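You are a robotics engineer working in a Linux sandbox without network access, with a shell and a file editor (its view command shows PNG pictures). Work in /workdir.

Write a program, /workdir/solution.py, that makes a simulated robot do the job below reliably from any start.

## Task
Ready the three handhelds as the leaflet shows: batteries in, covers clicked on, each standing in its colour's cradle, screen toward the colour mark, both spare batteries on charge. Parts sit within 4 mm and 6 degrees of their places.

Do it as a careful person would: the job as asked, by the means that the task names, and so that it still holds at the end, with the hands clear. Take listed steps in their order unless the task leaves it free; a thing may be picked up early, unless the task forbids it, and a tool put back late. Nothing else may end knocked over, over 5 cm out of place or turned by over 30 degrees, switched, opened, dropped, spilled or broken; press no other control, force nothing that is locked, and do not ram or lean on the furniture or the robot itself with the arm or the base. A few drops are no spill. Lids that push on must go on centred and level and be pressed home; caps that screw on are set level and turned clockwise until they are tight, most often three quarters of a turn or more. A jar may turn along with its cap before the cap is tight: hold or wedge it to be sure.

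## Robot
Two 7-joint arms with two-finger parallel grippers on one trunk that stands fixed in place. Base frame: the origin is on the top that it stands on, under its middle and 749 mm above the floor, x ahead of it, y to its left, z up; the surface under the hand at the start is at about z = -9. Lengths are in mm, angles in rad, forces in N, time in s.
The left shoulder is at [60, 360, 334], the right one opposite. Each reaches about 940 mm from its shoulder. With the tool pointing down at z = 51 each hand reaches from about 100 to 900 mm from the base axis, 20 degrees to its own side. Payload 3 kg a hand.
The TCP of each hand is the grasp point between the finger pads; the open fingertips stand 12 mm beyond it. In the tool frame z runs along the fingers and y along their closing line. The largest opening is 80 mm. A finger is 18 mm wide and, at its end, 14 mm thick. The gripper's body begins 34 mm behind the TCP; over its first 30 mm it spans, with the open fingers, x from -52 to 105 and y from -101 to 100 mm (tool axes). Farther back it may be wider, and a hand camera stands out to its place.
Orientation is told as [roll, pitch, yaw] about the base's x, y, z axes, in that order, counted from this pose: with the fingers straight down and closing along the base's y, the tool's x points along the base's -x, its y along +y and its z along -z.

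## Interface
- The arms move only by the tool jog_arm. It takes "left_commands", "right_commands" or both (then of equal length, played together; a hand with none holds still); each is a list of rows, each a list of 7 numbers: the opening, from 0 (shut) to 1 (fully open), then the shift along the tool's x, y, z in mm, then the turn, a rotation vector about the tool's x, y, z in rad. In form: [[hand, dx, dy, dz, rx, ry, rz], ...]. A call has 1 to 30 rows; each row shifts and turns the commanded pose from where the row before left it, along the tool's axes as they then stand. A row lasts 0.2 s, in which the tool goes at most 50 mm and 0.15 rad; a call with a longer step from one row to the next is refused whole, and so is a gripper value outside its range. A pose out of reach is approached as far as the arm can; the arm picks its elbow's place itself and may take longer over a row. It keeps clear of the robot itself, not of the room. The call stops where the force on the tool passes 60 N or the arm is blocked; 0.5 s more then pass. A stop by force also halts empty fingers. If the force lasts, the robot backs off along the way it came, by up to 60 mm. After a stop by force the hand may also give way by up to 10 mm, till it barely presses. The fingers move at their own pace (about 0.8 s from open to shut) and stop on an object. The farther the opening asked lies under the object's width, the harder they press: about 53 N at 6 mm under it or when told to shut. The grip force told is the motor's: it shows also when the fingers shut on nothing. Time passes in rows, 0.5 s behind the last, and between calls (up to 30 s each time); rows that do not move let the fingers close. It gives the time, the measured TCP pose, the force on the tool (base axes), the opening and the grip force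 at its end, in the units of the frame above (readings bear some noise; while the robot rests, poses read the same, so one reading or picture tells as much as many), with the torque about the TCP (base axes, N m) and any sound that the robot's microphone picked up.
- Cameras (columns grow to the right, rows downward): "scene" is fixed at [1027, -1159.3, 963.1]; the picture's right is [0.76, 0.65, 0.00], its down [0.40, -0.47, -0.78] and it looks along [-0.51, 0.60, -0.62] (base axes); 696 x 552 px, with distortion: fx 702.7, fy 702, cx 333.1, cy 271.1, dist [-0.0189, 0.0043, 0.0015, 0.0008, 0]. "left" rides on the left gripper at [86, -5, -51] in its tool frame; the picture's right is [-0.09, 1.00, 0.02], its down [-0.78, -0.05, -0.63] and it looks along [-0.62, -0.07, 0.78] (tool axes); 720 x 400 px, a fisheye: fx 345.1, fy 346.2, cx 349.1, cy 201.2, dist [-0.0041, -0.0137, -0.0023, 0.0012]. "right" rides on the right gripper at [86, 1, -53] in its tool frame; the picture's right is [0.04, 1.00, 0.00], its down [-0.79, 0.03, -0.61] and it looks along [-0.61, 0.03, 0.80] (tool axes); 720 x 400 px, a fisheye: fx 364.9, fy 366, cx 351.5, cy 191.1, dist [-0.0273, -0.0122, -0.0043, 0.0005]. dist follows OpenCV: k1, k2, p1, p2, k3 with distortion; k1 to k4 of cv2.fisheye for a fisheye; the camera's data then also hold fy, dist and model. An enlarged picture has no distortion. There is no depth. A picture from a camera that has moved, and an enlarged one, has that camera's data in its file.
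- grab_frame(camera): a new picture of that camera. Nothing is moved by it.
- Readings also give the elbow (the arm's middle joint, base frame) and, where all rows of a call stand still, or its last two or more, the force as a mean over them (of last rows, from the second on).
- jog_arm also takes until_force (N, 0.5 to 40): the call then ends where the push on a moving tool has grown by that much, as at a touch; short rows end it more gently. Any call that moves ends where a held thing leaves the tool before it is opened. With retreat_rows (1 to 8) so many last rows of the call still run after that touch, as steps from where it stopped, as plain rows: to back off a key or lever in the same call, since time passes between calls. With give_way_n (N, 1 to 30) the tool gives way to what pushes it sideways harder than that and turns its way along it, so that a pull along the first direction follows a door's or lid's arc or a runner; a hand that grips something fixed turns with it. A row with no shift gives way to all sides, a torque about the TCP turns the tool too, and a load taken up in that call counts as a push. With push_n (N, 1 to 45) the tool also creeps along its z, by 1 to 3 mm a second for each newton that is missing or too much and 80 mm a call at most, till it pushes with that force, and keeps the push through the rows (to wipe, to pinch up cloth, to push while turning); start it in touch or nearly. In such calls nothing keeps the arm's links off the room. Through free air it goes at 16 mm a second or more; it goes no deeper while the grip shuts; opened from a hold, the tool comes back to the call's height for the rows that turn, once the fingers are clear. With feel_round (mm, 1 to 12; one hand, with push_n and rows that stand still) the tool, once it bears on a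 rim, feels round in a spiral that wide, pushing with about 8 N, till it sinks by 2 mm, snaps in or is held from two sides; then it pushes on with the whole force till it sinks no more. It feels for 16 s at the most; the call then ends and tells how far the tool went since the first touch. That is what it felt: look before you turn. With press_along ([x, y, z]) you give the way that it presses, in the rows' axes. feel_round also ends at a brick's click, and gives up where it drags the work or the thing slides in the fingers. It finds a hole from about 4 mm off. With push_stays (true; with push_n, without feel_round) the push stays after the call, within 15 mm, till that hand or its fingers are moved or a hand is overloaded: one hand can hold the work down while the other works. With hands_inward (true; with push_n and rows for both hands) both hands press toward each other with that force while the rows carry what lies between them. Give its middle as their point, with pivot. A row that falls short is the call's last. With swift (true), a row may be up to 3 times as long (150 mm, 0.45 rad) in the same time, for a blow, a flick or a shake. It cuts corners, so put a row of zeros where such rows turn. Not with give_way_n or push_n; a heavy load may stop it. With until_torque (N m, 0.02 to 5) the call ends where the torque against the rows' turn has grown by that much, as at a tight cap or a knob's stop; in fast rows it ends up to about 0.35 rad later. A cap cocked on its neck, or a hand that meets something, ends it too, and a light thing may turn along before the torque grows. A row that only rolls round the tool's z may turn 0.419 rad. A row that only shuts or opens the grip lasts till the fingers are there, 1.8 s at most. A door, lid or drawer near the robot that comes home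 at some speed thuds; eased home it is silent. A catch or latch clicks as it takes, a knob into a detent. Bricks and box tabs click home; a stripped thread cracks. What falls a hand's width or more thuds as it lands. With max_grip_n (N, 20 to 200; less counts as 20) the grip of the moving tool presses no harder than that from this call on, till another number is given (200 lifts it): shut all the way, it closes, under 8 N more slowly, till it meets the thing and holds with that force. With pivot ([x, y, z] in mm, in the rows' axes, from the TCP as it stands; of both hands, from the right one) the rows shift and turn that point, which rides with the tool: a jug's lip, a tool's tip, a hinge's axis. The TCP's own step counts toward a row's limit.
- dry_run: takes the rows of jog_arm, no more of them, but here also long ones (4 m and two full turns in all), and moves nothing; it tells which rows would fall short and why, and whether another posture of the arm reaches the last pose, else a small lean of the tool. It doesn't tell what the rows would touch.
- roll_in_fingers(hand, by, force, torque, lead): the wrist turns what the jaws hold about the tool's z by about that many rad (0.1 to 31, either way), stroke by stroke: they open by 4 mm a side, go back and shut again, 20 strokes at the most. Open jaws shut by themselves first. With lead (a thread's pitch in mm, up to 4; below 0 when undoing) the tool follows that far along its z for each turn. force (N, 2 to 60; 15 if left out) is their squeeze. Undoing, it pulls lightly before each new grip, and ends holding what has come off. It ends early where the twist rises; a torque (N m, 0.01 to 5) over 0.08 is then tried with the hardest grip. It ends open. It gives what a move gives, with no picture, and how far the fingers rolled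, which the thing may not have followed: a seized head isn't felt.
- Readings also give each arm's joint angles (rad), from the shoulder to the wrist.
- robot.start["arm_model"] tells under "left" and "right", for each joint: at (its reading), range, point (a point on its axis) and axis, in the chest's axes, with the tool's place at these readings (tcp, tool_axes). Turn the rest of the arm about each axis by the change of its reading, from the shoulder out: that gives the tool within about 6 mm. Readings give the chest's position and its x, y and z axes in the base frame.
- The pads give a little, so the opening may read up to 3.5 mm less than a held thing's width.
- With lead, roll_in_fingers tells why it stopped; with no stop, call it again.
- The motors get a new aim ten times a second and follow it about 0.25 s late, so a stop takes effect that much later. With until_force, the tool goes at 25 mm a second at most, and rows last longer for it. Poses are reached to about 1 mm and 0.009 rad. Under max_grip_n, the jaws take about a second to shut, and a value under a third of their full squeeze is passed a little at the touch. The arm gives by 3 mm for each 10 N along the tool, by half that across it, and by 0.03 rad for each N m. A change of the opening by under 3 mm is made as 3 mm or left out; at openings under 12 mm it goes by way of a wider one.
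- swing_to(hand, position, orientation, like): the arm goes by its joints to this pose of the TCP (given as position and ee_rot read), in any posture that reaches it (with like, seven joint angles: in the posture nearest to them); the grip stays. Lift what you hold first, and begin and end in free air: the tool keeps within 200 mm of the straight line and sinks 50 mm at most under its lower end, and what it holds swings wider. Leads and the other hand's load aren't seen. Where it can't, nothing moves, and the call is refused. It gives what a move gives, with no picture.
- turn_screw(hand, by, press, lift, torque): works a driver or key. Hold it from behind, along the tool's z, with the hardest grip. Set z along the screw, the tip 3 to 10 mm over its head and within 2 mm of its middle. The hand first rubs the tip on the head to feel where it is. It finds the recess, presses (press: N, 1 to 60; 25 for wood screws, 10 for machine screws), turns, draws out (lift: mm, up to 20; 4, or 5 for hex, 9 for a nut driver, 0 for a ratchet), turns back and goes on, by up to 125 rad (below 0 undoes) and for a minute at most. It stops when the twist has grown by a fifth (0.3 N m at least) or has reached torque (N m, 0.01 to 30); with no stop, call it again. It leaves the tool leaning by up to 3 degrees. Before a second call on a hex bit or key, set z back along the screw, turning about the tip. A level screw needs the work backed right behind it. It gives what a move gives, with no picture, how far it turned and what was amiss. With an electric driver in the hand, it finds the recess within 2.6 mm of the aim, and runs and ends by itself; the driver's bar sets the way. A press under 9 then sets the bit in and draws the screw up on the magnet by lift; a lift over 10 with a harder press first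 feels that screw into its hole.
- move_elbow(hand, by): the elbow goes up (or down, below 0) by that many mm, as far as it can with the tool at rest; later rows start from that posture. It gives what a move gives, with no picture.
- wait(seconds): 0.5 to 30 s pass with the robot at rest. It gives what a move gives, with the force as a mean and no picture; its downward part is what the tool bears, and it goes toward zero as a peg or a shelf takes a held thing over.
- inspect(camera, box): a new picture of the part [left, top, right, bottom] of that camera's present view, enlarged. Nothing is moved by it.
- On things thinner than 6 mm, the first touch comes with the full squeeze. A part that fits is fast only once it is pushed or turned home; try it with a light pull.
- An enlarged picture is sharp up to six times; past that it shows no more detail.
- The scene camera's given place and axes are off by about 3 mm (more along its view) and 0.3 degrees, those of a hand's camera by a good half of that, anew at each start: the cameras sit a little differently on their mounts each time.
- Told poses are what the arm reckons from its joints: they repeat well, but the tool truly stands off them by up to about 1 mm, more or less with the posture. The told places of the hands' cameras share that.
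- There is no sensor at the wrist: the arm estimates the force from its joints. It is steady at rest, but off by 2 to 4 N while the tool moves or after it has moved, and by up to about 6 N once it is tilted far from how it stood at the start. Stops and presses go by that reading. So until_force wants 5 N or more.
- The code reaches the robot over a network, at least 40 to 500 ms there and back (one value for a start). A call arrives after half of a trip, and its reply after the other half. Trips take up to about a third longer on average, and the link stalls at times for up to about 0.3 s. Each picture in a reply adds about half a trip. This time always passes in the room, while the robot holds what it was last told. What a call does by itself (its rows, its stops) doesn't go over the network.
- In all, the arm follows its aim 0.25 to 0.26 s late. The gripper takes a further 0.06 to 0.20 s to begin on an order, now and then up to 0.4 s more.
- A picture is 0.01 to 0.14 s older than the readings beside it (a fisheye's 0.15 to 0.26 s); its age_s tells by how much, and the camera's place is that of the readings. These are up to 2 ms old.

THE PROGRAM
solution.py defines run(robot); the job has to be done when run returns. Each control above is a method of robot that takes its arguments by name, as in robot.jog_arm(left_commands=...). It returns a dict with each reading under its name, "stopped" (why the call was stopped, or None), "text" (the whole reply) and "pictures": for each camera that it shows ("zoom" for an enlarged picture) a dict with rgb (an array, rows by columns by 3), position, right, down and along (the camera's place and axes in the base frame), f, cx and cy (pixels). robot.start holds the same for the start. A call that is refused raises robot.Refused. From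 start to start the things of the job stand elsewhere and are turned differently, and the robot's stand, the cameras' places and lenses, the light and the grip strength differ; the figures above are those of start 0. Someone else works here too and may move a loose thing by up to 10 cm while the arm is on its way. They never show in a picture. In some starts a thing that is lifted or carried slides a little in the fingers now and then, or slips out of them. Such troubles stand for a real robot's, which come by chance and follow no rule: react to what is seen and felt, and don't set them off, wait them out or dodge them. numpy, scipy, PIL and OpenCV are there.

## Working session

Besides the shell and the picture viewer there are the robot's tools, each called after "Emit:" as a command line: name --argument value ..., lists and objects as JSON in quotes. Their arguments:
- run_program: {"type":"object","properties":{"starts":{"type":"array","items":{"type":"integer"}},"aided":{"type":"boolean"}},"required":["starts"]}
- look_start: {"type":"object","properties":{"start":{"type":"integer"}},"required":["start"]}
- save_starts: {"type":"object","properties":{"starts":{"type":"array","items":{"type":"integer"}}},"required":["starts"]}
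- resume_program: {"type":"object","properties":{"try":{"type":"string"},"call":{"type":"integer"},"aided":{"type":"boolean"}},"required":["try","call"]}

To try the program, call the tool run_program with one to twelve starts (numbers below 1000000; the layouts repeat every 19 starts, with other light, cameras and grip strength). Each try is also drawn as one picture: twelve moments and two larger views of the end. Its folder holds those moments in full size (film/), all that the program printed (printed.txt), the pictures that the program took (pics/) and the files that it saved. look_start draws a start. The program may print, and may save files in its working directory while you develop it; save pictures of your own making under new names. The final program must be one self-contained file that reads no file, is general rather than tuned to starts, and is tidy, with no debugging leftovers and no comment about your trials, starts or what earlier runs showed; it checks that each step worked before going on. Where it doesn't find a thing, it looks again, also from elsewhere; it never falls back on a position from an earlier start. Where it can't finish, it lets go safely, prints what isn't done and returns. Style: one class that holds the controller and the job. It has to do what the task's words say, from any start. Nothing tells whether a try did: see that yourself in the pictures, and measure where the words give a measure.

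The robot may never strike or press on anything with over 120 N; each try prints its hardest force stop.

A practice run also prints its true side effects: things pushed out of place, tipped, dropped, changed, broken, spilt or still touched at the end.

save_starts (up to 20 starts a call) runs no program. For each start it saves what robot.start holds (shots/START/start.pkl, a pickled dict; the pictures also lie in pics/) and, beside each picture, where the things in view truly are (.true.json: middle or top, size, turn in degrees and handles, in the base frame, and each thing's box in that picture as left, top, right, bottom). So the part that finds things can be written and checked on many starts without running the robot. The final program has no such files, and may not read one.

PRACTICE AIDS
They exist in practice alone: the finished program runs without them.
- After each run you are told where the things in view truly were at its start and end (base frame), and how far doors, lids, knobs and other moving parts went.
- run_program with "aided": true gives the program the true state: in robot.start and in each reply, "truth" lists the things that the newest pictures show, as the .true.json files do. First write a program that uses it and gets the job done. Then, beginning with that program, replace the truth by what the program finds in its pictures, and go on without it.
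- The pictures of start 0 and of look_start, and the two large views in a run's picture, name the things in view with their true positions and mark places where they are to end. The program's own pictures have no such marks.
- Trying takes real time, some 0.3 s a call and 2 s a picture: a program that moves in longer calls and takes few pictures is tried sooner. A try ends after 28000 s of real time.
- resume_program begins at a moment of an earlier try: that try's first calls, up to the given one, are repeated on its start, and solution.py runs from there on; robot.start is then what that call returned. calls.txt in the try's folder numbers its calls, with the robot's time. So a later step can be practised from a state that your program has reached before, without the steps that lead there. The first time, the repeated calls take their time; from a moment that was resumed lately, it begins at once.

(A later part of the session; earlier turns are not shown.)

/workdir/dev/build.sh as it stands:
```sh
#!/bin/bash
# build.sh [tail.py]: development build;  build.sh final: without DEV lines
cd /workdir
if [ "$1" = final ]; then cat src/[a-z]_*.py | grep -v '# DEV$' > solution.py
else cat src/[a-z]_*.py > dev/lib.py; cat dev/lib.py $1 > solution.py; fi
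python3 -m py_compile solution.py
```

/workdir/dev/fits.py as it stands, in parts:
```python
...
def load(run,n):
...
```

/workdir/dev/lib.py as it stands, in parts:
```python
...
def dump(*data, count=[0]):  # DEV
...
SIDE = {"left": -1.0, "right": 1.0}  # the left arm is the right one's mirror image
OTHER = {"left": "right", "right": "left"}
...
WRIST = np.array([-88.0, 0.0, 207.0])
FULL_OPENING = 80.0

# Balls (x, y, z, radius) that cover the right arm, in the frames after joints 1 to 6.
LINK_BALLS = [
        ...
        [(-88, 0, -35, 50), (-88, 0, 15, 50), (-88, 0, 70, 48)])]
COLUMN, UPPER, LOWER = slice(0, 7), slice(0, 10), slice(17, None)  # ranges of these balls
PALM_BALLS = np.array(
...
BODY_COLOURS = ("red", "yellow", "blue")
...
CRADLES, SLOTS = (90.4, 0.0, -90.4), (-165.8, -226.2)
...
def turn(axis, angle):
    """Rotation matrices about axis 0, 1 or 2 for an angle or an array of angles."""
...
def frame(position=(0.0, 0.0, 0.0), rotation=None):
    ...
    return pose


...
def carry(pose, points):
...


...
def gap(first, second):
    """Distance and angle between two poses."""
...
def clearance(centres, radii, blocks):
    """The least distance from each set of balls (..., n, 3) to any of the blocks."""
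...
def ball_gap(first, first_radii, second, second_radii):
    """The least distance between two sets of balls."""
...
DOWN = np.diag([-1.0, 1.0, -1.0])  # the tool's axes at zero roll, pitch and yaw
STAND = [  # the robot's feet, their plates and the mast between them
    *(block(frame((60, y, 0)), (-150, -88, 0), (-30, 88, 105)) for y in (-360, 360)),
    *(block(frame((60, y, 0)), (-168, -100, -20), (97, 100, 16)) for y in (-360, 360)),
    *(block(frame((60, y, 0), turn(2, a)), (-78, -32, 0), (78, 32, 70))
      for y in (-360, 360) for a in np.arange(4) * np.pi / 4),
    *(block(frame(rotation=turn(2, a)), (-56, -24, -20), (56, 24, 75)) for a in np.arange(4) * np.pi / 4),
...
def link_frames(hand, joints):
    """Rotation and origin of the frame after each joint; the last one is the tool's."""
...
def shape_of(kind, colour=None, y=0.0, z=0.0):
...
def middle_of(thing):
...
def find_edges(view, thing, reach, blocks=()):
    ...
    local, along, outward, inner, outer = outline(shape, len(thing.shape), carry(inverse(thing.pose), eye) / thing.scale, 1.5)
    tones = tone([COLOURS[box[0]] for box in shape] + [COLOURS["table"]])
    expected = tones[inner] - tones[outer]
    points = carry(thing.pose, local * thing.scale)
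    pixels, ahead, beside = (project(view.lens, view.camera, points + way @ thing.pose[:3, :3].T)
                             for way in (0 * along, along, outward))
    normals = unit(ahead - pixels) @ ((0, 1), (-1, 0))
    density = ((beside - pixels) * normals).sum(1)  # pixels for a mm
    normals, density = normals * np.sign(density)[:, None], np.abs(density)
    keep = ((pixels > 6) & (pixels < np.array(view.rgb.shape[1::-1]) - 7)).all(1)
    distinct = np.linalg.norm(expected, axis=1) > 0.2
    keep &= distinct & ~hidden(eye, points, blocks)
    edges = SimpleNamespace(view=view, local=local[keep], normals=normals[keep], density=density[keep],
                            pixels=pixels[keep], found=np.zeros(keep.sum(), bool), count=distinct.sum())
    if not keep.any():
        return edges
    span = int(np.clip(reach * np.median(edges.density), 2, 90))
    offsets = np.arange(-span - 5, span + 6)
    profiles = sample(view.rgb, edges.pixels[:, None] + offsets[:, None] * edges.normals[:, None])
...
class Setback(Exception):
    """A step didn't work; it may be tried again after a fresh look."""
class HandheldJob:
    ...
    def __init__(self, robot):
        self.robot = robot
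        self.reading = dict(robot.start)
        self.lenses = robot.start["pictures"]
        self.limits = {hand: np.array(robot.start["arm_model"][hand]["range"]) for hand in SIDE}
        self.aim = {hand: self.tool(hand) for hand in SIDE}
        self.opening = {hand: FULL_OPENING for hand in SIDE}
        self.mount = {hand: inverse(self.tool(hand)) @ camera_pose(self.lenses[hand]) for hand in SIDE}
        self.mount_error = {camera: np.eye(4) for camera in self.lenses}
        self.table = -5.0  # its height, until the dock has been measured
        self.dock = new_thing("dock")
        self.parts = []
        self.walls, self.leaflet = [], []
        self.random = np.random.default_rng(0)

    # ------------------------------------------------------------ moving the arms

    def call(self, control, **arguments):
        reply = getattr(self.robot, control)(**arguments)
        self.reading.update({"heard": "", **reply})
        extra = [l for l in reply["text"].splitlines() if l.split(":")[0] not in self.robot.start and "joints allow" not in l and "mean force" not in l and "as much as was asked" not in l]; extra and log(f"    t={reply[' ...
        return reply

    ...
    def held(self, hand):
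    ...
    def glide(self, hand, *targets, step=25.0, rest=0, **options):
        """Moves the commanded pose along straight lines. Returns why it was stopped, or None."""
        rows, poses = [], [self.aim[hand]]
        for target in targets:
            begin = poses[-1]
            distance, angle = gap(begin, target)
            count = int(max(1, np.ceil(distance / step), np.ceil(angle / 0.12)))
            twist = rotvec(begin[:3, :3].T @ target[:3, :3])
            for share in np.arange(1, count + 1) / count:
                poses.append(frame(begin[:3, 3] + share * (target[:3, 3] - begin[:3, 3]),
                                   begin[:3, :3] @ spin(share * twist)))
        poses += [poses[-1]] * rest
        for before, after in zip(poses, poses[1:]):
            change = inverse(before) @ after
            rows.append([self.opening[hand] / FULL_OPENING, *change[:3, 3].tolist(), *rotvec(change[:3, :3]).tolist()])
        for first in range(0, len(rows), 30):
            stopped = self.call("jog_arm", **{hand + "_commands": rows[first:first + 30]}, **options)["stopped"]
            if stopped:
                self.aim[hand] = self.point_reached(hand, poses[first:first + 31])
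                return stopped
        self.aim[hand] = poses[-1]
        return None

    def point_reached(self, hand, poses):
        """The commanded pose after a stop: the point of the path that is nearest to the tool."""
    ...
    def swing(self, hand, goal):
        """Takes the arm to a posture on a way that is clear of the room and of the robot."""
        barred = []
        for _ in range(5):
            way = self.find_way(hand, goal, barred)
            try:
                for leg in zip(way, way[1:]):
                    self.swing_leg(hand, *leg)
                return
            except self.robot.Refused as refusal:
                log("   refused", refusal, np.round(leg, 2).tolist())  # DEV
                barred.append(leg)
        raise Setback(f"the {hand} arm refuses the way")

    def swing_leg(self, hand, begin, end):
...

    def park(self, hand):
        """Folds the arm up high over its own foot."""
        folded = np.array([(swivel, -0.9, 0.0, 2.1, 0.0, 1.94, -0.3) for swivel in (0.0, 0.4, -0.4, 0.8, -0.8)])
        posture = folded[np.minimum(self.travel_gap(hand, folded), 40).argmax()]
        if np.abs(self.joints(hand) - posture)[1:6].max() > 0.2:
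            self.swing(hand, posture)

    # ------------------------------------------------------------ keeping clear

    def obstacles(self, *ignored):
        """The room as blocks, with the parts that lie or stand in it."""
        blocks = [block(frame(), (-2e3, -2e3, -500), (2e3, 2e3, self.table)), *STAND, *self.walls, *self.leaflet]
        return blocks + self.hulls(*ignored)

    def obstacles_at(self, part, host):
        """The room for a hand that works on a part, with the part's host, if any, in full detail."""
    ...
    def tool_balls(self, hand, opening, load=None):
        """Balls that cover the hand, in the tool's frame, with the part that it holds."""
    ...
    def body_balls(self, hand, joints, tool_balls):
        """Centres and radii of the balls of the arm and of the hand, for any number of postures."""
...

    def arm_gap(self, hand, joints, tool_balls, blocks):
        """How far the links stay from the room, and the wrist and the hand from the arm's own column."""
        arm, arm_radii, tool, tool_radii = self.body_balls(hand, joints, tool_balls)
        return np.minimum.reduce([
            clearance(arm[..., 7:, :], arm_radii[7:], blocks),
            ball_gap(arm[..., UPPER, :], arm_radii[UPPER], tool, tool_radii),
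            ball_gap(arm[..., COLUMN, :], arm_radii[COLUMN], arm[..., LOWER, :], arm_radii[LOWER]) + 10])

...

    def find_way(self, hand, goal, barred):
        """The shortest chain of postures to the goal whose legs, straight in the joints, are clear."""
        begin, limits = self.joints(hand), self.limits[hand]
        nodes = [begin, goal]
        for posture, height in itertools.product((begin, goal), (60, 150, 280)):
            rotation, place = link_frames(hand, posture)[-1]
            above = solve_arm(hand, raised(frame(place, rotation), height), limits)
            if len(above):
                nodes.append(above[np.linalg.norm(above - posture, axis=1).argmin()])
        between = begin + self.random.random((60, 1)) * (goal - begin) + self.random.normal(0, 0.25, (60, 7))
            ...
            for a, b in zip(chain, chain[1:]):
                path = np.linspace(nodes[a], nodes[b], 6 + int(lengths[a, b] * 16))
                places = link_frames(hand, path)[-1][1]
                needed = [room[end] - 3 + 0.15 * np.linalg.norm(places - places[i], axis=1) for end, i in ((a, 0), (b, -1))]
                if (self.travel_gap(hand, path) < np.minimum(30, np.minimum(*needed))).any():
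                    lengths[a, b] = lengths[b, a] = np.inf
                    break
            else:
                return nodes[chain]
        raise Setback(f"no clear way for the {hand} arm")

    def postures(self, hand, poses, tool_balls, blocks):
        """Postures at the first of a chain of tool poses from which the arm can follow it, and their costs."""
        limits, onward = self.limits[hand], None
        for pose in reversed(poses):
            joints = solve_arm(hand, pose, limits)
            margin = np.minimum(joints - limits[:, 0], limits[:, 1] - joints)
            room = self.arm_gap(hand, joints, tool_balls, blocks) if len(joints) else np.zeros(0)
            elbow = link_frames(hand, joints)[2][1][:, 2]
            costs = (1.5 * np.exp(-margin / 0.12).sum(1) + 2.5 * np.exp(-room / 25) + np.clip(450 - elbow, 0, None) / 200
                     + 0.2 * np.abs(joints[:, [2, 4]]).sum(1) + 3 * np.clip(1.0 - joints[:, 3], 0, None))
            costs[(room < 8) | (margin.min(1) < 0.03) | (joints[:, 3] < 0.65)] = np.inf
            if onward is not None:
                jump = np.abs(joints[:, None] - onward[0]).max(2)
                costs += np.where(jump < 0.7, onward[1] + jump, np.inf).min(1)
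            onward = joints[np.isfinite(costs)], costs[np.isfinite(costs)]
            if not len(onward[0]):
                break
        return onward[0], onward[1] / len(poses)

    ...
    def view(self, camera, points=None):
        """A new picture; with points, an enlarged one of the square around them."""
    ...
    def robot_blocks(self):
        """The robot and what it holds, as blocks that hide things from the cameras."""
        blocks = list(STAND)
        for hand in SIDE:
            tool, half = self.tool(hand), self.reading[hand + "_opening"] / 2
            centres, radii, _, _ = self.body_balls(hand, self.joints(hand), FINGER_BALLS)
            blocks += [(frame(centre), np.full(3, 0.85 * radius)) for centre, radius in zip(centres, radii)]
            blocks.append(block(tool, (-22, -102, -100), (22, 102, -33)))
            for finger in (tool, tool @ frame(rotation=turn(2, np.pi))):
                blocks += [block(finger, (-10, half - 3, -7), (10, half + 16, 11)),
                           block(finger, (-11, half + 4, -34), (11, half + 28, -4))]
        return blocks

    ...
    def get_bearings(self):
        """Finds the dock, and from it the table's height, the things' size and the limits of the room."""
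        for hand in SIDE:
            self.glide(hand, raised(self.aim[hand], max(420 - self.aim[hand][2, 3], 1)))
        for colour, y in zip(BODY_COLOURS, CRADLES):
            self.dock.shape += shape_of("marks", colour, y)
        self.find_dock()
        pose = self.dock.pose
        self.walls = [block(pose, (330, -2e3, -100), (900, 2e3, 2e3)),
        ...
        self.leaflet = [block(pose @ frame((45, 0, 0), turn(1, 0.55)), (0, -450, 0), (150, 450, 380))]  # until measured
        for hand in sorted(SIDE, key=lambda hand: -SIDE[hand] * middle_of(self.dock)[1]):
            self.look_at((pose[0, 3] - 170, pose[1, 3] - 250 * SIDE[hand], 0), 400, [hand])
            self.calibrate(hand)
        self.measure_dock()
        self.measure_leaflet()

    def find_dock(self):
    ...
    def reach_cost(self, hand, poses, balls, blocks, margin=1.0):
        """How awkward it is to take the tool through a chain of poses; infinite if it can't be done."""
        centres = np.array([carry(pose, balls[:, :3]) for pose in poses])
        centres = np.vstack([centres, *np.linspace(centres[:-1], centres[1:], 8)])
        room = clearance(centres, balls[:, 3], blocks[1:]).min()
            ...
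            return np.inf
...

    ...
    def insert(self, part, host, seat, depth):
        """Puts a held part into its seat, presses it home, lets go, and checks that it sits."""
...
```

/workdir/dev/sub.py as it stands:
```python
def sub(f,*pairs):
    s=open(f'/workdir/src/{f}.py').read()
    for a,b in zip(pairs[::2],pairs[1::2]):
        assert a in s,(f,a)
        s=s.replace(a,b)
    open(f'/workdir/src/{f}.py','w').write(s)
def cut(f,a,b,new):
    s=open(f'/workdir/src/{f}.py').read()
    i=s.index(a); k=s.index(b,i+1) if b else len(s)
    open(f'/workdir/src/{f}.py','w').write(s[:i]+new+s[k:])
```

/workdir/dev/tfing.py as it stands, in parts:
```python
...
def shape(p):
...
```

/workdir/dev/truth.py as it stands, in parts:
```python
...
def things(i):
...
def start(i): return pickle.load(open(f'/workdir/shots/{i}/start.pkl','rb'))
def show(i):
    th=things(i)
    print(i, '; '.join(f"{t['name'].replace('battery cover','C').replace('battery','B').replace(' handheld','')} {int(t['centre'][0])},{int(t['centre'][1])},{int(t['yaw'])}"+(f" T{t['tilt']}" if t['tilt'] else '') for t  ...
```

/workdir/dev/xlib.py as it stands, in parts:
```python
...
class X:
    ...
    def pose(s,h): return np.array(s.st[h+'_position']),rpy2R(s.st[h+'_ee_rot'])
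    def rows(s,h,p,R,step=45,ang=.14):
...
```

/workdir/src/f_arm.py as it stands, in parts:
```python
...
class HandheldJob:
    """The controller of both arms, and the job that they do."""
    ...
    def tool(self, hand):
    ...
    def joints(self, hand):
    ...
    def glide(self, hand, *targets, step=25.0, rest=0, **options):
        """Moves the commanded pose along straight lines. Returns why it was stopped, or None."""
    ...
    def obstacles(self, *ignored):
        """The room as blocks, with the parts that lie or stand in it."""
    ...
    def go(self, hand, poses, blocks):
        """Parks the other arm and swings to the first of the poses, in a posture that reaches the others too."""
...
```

View /workdir/dev/a.png

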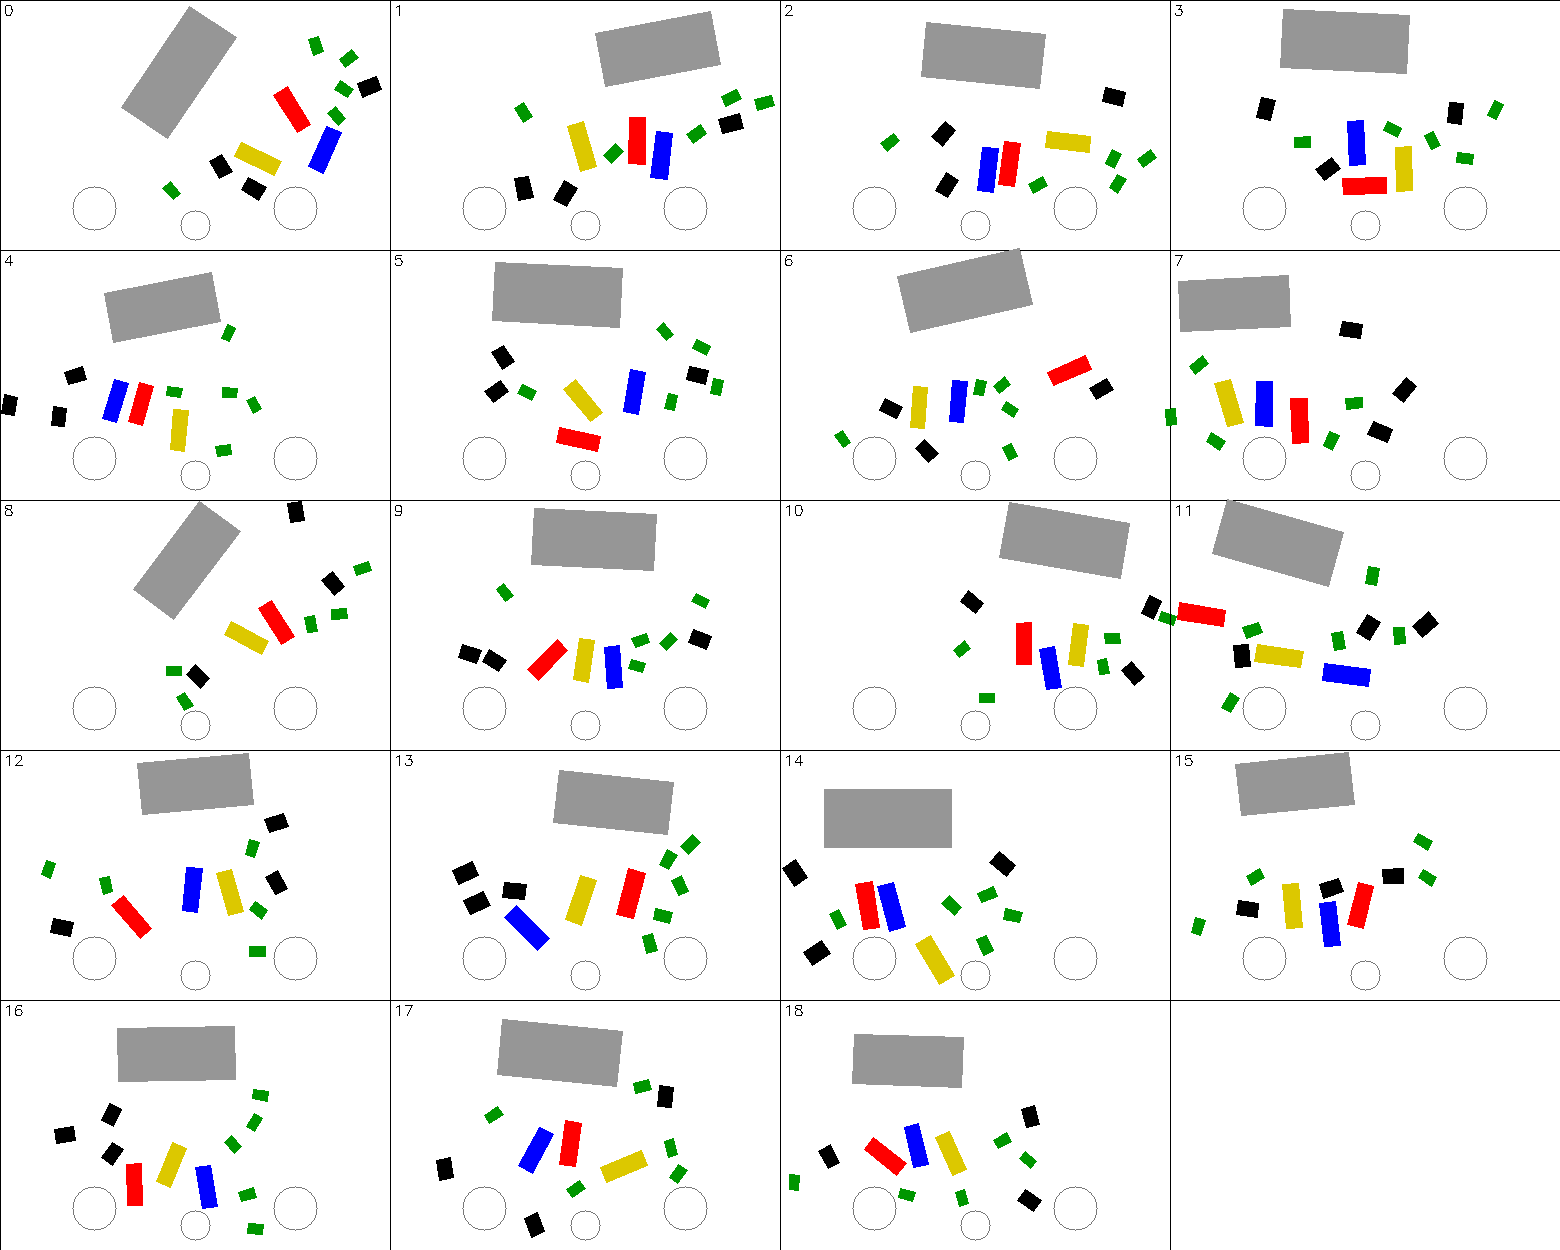

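```bash
cd /workdir && cat > dev/probe_self.py <<'E'

def run(robot):
    import pickle
    j = HandheldJob(robot)
    j.get_bearings()
    out = []
    def trial(hand, a, b, yaw, pitch, tag):
        R = turn(2, yaw) @ turn(1, pitch) @ DOWN
        try:
            j.go(hand, [frame(a, R)], j.obstacles())
        except Setback as e:
            print(tag, "skip", e); return
        j.glide(hand, frame(b, R), step=12)
        line = [l for l in j.reading["text"].splitlines() if "out of reach" in l]
        out.append((tag, hand, j.joints(hand), j.joints(OTHER[hand]), line, j.reading["stopped"]))
        j.aim[hand] = j.tool(hand)
        j.glide(hand, frame(a, R))
        out[-1] += ((j.tool(hand)[:3, 3] - a).round(1),)
    for yaw in (0, 0.8, 1.57, 2.4, -0.8):
        trial("right", (340, 300, 60), (120, 340, 60), yaw, 0, f"other front {yaw}")
    for yaw in (0, 0.8, 1.57, 2.4, 3.1):
        trial("right", (200, 100, 60), (150, 330, 60), yaw, 0, f"other side {yaw}")
    for yaw in (0, 1.57, -1.57, 0.8):
        trial("right", (400, -360, 60), (150, -360, 60), yaw, 0, f"own {yaw}")
    for pitch in (0.3, 0.6, 0.87):
        trial("right", (400, -360, 60), (150, -360, 60), 0, pitch, f"own pitch {pitch}")
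    for yaw in (0, 0.8, 1.57, 2.4):
        trial("right", (280, 0, 60), (60, 0, 60), yaw, 0, f"mast {yaw}")
    for yaw in (0.8, 1.57):
        trial("right", (250, 150, 60), (20, 150, 60), yaw, 0, f"past mast {yaw}")
    pickle.dump((out, j.mount), open("self.pkl", "wb"))
E
dev/build.sh dev/probe_self.py
```

```text
(no output)
```

Emit:
run_program --starts '[9]'

```text
start 9: the program ran to its end; ended at 203 s after 95 calls; force stops 0; side effects: none; picture: runs/017_start9/film.png
truly, at the start (base frame, mm): red handheld middle [232.0, 133.0, 13.0], turned 45.0 degrees; battery middle [302.0, -199.0, 6.0], turned -161.0 degrees; yellow handheld middle [231.0, 4.0, 13.0], turned -98.0 degrees; battery middle [443.0, -413.0, 6.0], turned -28.0 degrees; blue handheld middle [206.0, -103.0, 13.0], turned 94.0 degrees; battery middle [211.0, -186.0, 6.0], turned -16.0 degrees; battery middle [473.0, 286.0, 6.0], turned -51.0 degrees; battery middle [298.0, -298.0, 6.0], turned 47.0 degrees; battery cover middle [229.0, 324.0, 7.0], turned -33.0 degrees; battery cover middle [254.0, 411.0, 7.0], turned -19.0 degrees; battery cover middle [305.0, -411.0, 7.0], turned 160.0 degrees; leaflet middle [663.0, -32.0, 137.0], turned -93.0 degrees
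truly, at the end (base frame, mm): red handheld middle [232.0, 133.0, 13.0], turned 45.0 degrees; battery middle [302.0, -199.0, 6.0], turned -161.0 degrees; yellow handheld middle [231.0, 4.0, 13.0], turned -98.0 degrees; battery middle [443.0, -413.0, 6.0], turned -28.0 degrees; blue handheld middle [206.0, -103.0, 13.0], turned 94.0 degrees; battery middle [211.0, -186.0, 6.0], turned -16.0 degrees; battery middle [473.0, 286.0, 6.0], turned -51.0 degrees; battery middle [298.0, -298.0, 6.0], turned 47.0 degrees; battery cover middle [229.0, 324.0, 7.0], turned -33.0 degrees; battery cover middle [254.0, 411.0, 7.0], turned -19.0 degrees; battery cover middle [305.0, -411.0, 7.0], turned 160.0 degrees; leaflet middle [663.0, -32.0, 137.0], turned -93.0 degrees
```

```bash
cd /workdir && cat runs/017_start9/printed.txt | head; cat > /tmp/ps.py <<'E'
import sys,os; os.chdir('/tmp'); sys.path.insert(0,'/workdir/dev')
from lib import *
import pickle,truth
class R: start=truth.start(9)
j=HandheldJob(R)
out,j.mount=pickle.load(open('/workdir/runs/017_start9/self.pkl','rb'))
def gaps(hand,q,qo):
    tb=j.tool_balls(hand,80)
    arm,ar,tool,tr=j.body_balls(hand,q,tb)
    far=j.body_balls(OTHER[hand],qo,j.tool_balls(OTHER[hand],80))
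    fc,fr=np.vstack([far[0],far[2]]),np.r_[far[1],far[3]]
    return f"tool-other {ball_gap(tool,tr,fc,fr):.0f} arm-other {ball_gap(arm[7:],ar[7:],fc,fr):.0f} tool-own {ball_gap(arm[UPPER],ar[UPPER],tool,tr):.0f} low-own {ball_gap(arm[COLUMN],ar[COLUMN],arm[LOWER],ar[LOWER]):.0f} tool-stand {clearance(tool,tr,STAND):.0f} arm-stand {clearance(arm[7:],ar[7:],STAND):.0f}"
for tag,hand,q,qo,line,st,back in out:
    print(tag,link_frames(hand,q)[-1][1].round(),gaps(hand,q,qo),line and line[0].split('(')[1].split(':')[1][:40].split(';')[0],st or '',back)
park=np.array((0,-0.9,0,2.1,0,1.94,-0.3))
for h,q in (('left',[0.79,0.49,0.71,1.98,-0.72,0.35,-2.69]),('left',[1.12,0.65,0.3,1.41,0.32,1.25,1.2]),('right',[1.12,0.65,0.3,1.41,0.32,1.25,1.2]),('right',[0.71, 0.05, -0.65, 2.63, -1.99, 0.0, 0.31])):
    print(h,link_frames(h,np.array(q))[-1][1].round(),gaps(h,np.array(q),park))
E
python3 /tmp/ps.py; grep refused runs/016_start3/log.txt | sed 's/.*\], //' | sort | uniq -c
```

```text
other front 0 [267. 313.  60.] tool-other 35 arm-other 22 tool-own 479 low-own 430 tool-stand 46 arm-stand 100  the arm would meet the robot's body  [ 0.4 -0.2 -0.9]
other front 0.8 [244. 317.  60.] tool-other 28 arm-other 6 tool-own 500 low-own 426 tool-stand 37 arm-stand 94  the arm would meet the robot's body  [-0.6  1.1 -0.5]
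other front 1.57 [258. 315.  61.] tool-other 28 arm-other 17 tool-own 494 low-own 426 tool-stand 35 arm-stand 103  the arm would meet the robot's body  [ 0.5 -0.4 -0.2]
other front 2.4 [211. 323.  60.] tool-other 33 arm-other 1 tool-own 488 low-own 394 tool-stand 35 arm-stand 99  the arm would meet the robot's body  [-0.1  0.  -0.2]
other front -0.8 [259. 315.  60.] tool-other 43 arm-other -7 tool-own 472 low-own 456 tool-stand 55 arm-stand 53  the arm would meet the other arm  [-0.1  0.   0.7]
other side 0 [173. 222.  60.] tool-other 29 arm-other 27 tool-own 414 low-own 343 tool-stand 33 arm-stand 79  the arm would meet the robot's body  [0.2 0.2 0.4]
other side 0.8 [180. 192.  60.] tool-other 31 arm-other 48 tool-own 389 low-own 300 tool-stand 38 arm-stand 74  the arm would meet the robot's body  [0.4 0.1 0. ]
other side 1.57 [171. 239.  60.] tool-other 28 arm-other 16 tool-own 422 low-own 322 tool-stand 34 arm-stand 97  the arm would meet the robot's body  [-0.6 -0.9 -0.8]
other side 2.4 [169. 245.  60.] tool-other 34 arm-other 12 tool-own 447 low-own 313 tool-stand 47 arm-stand 102  the arm would meet the robot's body  [ 0.1 -1.4  0.2]
other side 3.1 [173. 220.  59.] tool-other 32 arm-other 27 tool-own 412 low-own 286 tool-stand 33 arm-stand 97  the arm would meet the robot's body  [-0.2 -0.1 -0.8]
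own 0 [ 298. -361.   60.] tool-other 561 arm-other 373 tool-own 54 low-own 35 tool-stand 64 arm-stand 126  joint 4 at its end   [ 0.2  0.9 -0.6]
own 1.57 [ 299. -360.   60.] tool-other 606 arm-other 384 tool-own 63 low-own 35 tool-stand 68 arm-stand 148  joint 4 at its end   [ 0.2  0.  -0.2]
own -1.57 [ 298. -361.   60.] tool-other 559 arm-other 371 tool-own 62 low-own 35 tool-stand 67 arm-stand 119  joint 4 at its end   [ 0.5 -1.1 -0.7]
own 0.8 [ 300. -360.   61.] tool-other 564 arm-other 387 tool-own 91 low-own 35 tool-stand 89 arm-stand 155  joint 4 at its end   [ 0.4 -0.3  0. ]
own pitch 0.3 [ 251. -360.   60.] tool-other 556 arm-other 271 tool-own 36 low-own 35 tool-stand 68 arm-stand 5  joint 4 at its end   [ 0.3 -0.4 -0.4]
own pitch 0.6 [ 195. -360.   60.] tool-other 550 arm-other 286 tool-own 14 low-own 38 tool-stand 45 arm-stand 39  the arm would meet the robot's body  [-1.  -0.2 -0.1]
own pitch 0.87 [ 172. -360.   60.] tool-other 552 arm-other 390 tool-own 20 low-own 58 tool-stand 22 arm-stand 111  the arm would meet the robot's body  [ 0.3  0.  -1.2]
mast 0 [123.  -0.  59.] tool-other 187 arm-other 189 tool-own 187 low-own 161 tool-stand -29 arm-stand -10  the arm would meet the robot's body  [ 0.4 -0.4  0.9]
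mast 0.8 [90.  0. 60.] tool-other 204 arm-other 183 tool-own 198 low-own 161 tool-stand -28 arm-stand 3  the arm would meet the robot's body  [0.7 0.4 0.1]
mast 1.57 [124.  -0.  60.] tool-other 237 arm-other 189 tool-own 180 low-own 154 tool-stand -29 arm-stand 15  the arm would meet the robot's body  [ 0.5  0.8 -0.1]
mast 2.4 [85. -0. 60.] tool-other 195 arm-other 184 tool-own 201 low-own 134 tool-stand -29 arm-stand 17  the arm would meet the robot's body  [ 0.  -1.5  0.7]
past mast 0.8 [ 21. 149.  59.] tool-other 85 arm-other 39 tool-own 352 low-own 188 tool-stand 27 arm-stand -18 []  [0.  0.1 0.9]
past mast 1.57 [ 19. 150.  60.] tool-other 87 arm-other 39 tool-own 322 low-own 188 tool-stand 3 arm-stand -19 []  [ 0.1 -0.4 -0.4]
left [ 110. -326.  234.] tool-other -62 arm-other -48 tool-own 477 low-own 280 tool-stand 118 arm-stand 75
left [ 135. -333.  243.] tool-other -48 arm-other 38 tool-own 451 low-own 460 tool-stand 159 arm-stand 121
right [135. 333. 243.] tool-other -39 arm-other 38 tool-own 451 low-own 460 tool-stand 159 arm-stand 121
right [ 460. -261.  139.] tool-other 562 arm-other 484 tool-own 208 low-own 103 tool-stand 222 arm-stand 249
     15 [0.79, 0.49, 0.71, 1.98, -0.72, 0.35, -2.69]]
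     15 [1.12, 0.65, 0.3, 1.41, 0.32, 1.25, 1.2]]
```

```bash
cd /workdir
python3 - <<'E'
exec(open('dev/sub.py').read())
sub('b_robot_const','FULL_OPENING = 80.0\n','''FULL_OPENING = 80.0
FOLDED = np.array([(swivel, -0.9, 0.0, 2.0, 0.0, 2.04, -0.3) for swivel in (-0.5, 0.0, -1.0, 0.5)])  # out of the way
''')
sub('e_vision','''    normals, density = normals * np.sign(density)[:, None], np.abs(density)
    keep = ((pixels > 6) & (pixels < np.array(view.rgb.shape[1::-1]) - 7)).all(1)
''','''    normals, density = normals * np.sign(density)[:, None], np.abs(density)
    keep = (density > 0.05) & ((pixels > 6) & (pixels < np.array(view.rgb.shape[1::-1]) - 7)).all(1)
''')
sub('f_arm','''        self.walls, self.leaflet = [], []
''','''        self.walls, self.leaflet = [], []
        self.parking = {hand: FOLDED[1] for hand in SIDE}
        self.shunned = {hand: [] for hand in SIDE}  # tool poses that an arm has failed to reach
        self.snapped = False
''',
'''        self.reading.update({"heard": "", **reply})
''','''        self.reading.update(reply)
        self.snapped |= any(sound in str(reply.get("heard")) for sound in ("snap", "click"))
''',
'''            stopped = self.call("jog_arm", **{hand + "_commands": rows[first:first + 30]}, **options)["stopped"]
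            if stopped:
                self.aim[hand] = self.point_reached(hand, poses[first:first + 31])
                return stopped
        self.aim[hand] = poses[-1]
        return None
''','''            reply = self.call("jog_arm", **{hand + "_commands": rows[first:first + 30]}, **options)
            path = poses[first:first + 31]
            self.aim[hand] = self.point_reached(hand, path) if reply["stopped"] else path[-1]
            if reply["stopped"]:
                return reply["stopped"]
            if "out of reach" in reply["text"] and np.dot(gap(path[-1], self.tool(hand)), (1, 100)) > 4:
                self.aim[hand] = self.tool(hand)
                self.shunned[hand].append(poses[-1])
                raise Setback(f"the {hand} arm falls short")
        return None
''',
'''        barred = []
        for _ in range(5):
            way = self.find_way(hand, goal, barred)
            try:
''','''        barred = []
        while len(barred) < 5 and (way := self.find_way(hand, goal, barred)):
            try:
''',
'''        raise Setback(f"the {hand} arm refuses the way")
''','''        self.shunned[hand].append(frame(*link_frames(hand, goal)[-1][::-1]))
        raise Setback(f"the {hand} arm finds no clear way")
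''',
'''                return nodes[chain]
        raise Setback(f"no clear way for the {hand} arm")
''','''                return list(nodes[chain])
        return []
''',
'whose legs, straight in the joints, are clear."""','whose legs, straight in the joints, are clear; or none."""')
cut('f_arm','''        folded = np.array([(swivel''','''    # ------------------------------------------------------------ keeping clear''','''        if np.abs(self.joints(hand) - self.parking[hand]).max() > 0.25:
            self.swing(hand, self.parking[hand])

''')
cut('f_arm','    def arm_gap(','    def find_way(','''    def arm_gap(self, hand, joints, tool_balls, blocks, other_joints):
        """How far the links stay from the room, and the arm from where the robot would meet itself."""
        arm, arm_radii, tool, tool_radii = self.body_balls(hand, joints, tool_balls)
        other = self.body_balls(OTHER[hand], other_joints, np.array([(0, 0, -50, 115.0)]))
        other = np.vstack(other[::2]), np.concatenate(other[1::2])
        return np.minimum.reduce([
            clearance(arm[..., MOVING, :], arm_radii[MOVING], blocks),
            ball_gap(arm[..., MOVING, :], arm_radii[MOVING], *other) - 3,
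            ball_gap(tool, tool_radii, *other) - 30,
            ball_gap(arm[..., UPPER, :], arm_radii[UPPER], tool, tool_radii) - 17,
            ball_gap(arm[..., COLUMN, :], arm_radii[COLUMN], arm[..., LOWER, :], arm_radii[LOWER]) + 10])

    def travel_gap(self, hand, joints):
        """How far the whole arm with its load stays from everything, as the other arm now stands."""
        blocks = self.obstacles()
        tool_balls = self.tool_balls(hand, self.reading[hand + "_opening"], self.held(hand))
        return np.minimum(self.arm_gap(hand, joints, tool_balls, blocks, self.joints(OTHER[hand])),
                          clearance(*self.body_balls(hand, joints, tool_balls)[2:], blocks))

''')
sub('f_arm','''            room = self.arm_gap(hand, joints, tool_balls, blocks) if len(joints) else np.zeros(0)
''','''            room = self.arm_gap(hand, joints, tool_balls, blocks, self.parking[OTHER[hand]])
''','''+ 3 * np.clip(1.0 - joints[:, 3], 0, None))''','''+ 3 * np.clip((1.0, 0.3) - joints[:, [3, 5]], 0, 0.5).sum(1))''')
sub('b_robot_const','COLUMN, UPPER, LOWER = slice(0, 7), slice(0, 10), slice(17, None)','COLUMN, UPPER, MOVING, LOWER = slice(0, 7), slice(0, 10), slice(7, None), slice(17, None)')
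sub('g_look','''        for hand in sorted(SIDE, key=lambda hand: -SIDE[hand] * middle_of(self.dock)[1]):
''','''        for hand in SIDE:
            room = clearance(link_frames(hand, FOLDED)[-1][1][:, None], 0, self.walls)
            self.parking[hand] = FOLDED[np.minimum(room, 160).argmax()]
        for hand in sorted(SIDE, key=lambda hand: -SIDE[hand] * middle_of(self.dock)[1]):
''')
sub('h_plan','''        centres = np.array([carry(pose, balls[:, :3]) for pose in poses])
''','''        if any(np.dot(gap(pose, bad), (1, 150)) < 45 for pose in poses for bad in self.shunned[hand]):
            return np.inf
        centres = np.array([carry(pose, balls[:, :3]) for pose in poses])
''')
E
dev/build.sh; cat > /tmp/docks.py <<'E'
import sys,os; os.chdir('/tmp'); sys.path.insert(0,'/workdir/dev')
from lib import *
import pickle,truth
D={}
for i in range(39):
    class R: start=truth.start(i)
    j=HandheldJob(R)
    th=truth.things(i); j.table=np.median([t['foot_top_z'][0] for t in th])
    for colour, y in zip(BODY_COLOURS, CRADLES): j.dock.shape += shape_of("marks", colour, y)
    try: j.find_dock()
    except Exception as e: print(i,'fail',repr(e)); continue
    D[i]=j.dock.pose
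    print(i,j.dock.pose[:3,3].round(),round(np.degrees(np.arctan2(j.dock.pose[1,0],j.dock.pose[0,0]))),end='; ')
pickle.dump(D,open('/workdir/dev/docks.pkl','wb'))
E
python3 /tmp/docks.py
```

```text
0 [ 406. -145.   -9.] 40; 1 [426. -96.  -7.] 3; 2 [412. -97.  -3.] -3; 3 [425.  23.  -4.] 3; 4 [399. 237. -10.] 1; 5 [428.  26.  -6.] -2; 6 [397. 127.  -2.] 5; 7 [406. 360.  -3.] -1; 8 [410. -94.  -8.] 39; 9 [415.  51.   0.] -6; 10 [ 416. -217.   -8.] -1; 11 [453. 296.  -1.] -2; 12 [422. 138.  -4.] 7; 13 [440.  76.  -2.] -5; 14 [382. 353.  -3.] 0; 15 [418. 203.  -9.] 0; 16 [402. 115.   0.] -7; 17 [406. 117.  -8.] 3; 18 [405. 264.  -2.] 6; 19 [ 405. -145.   -9.] 41; 20 [435. -87.  -7.] 3; 21 [401. -99.  -3.] -3; 22 [430.  27.  -4.] 3; 23 [392. 224. -10.] 2; 24 [441.  34.  -6.] -2; 25 [418. 138.  -2.] 4; 26 [396. 381.  -3.] -1; 27 [414. -79.  -8.] 39; 28 [407.  56.   0.] -6; 29 [ 408. -208.   -8.] -1; 30 [441. 300.  -1.] -3; 31 [428. 154.  -4.] 7; 32 [449.  71.  -2.] -5; 33 [386. 358.  -3.] 0; 34 [416. 206.  -9.] 0; 35 [394. 120.   0.] -7; 36 [408. 117.  -8.] 4; 37 [388. 268.  -2.] 5; 38 [ 402. -148.   -9.] 40; 
```

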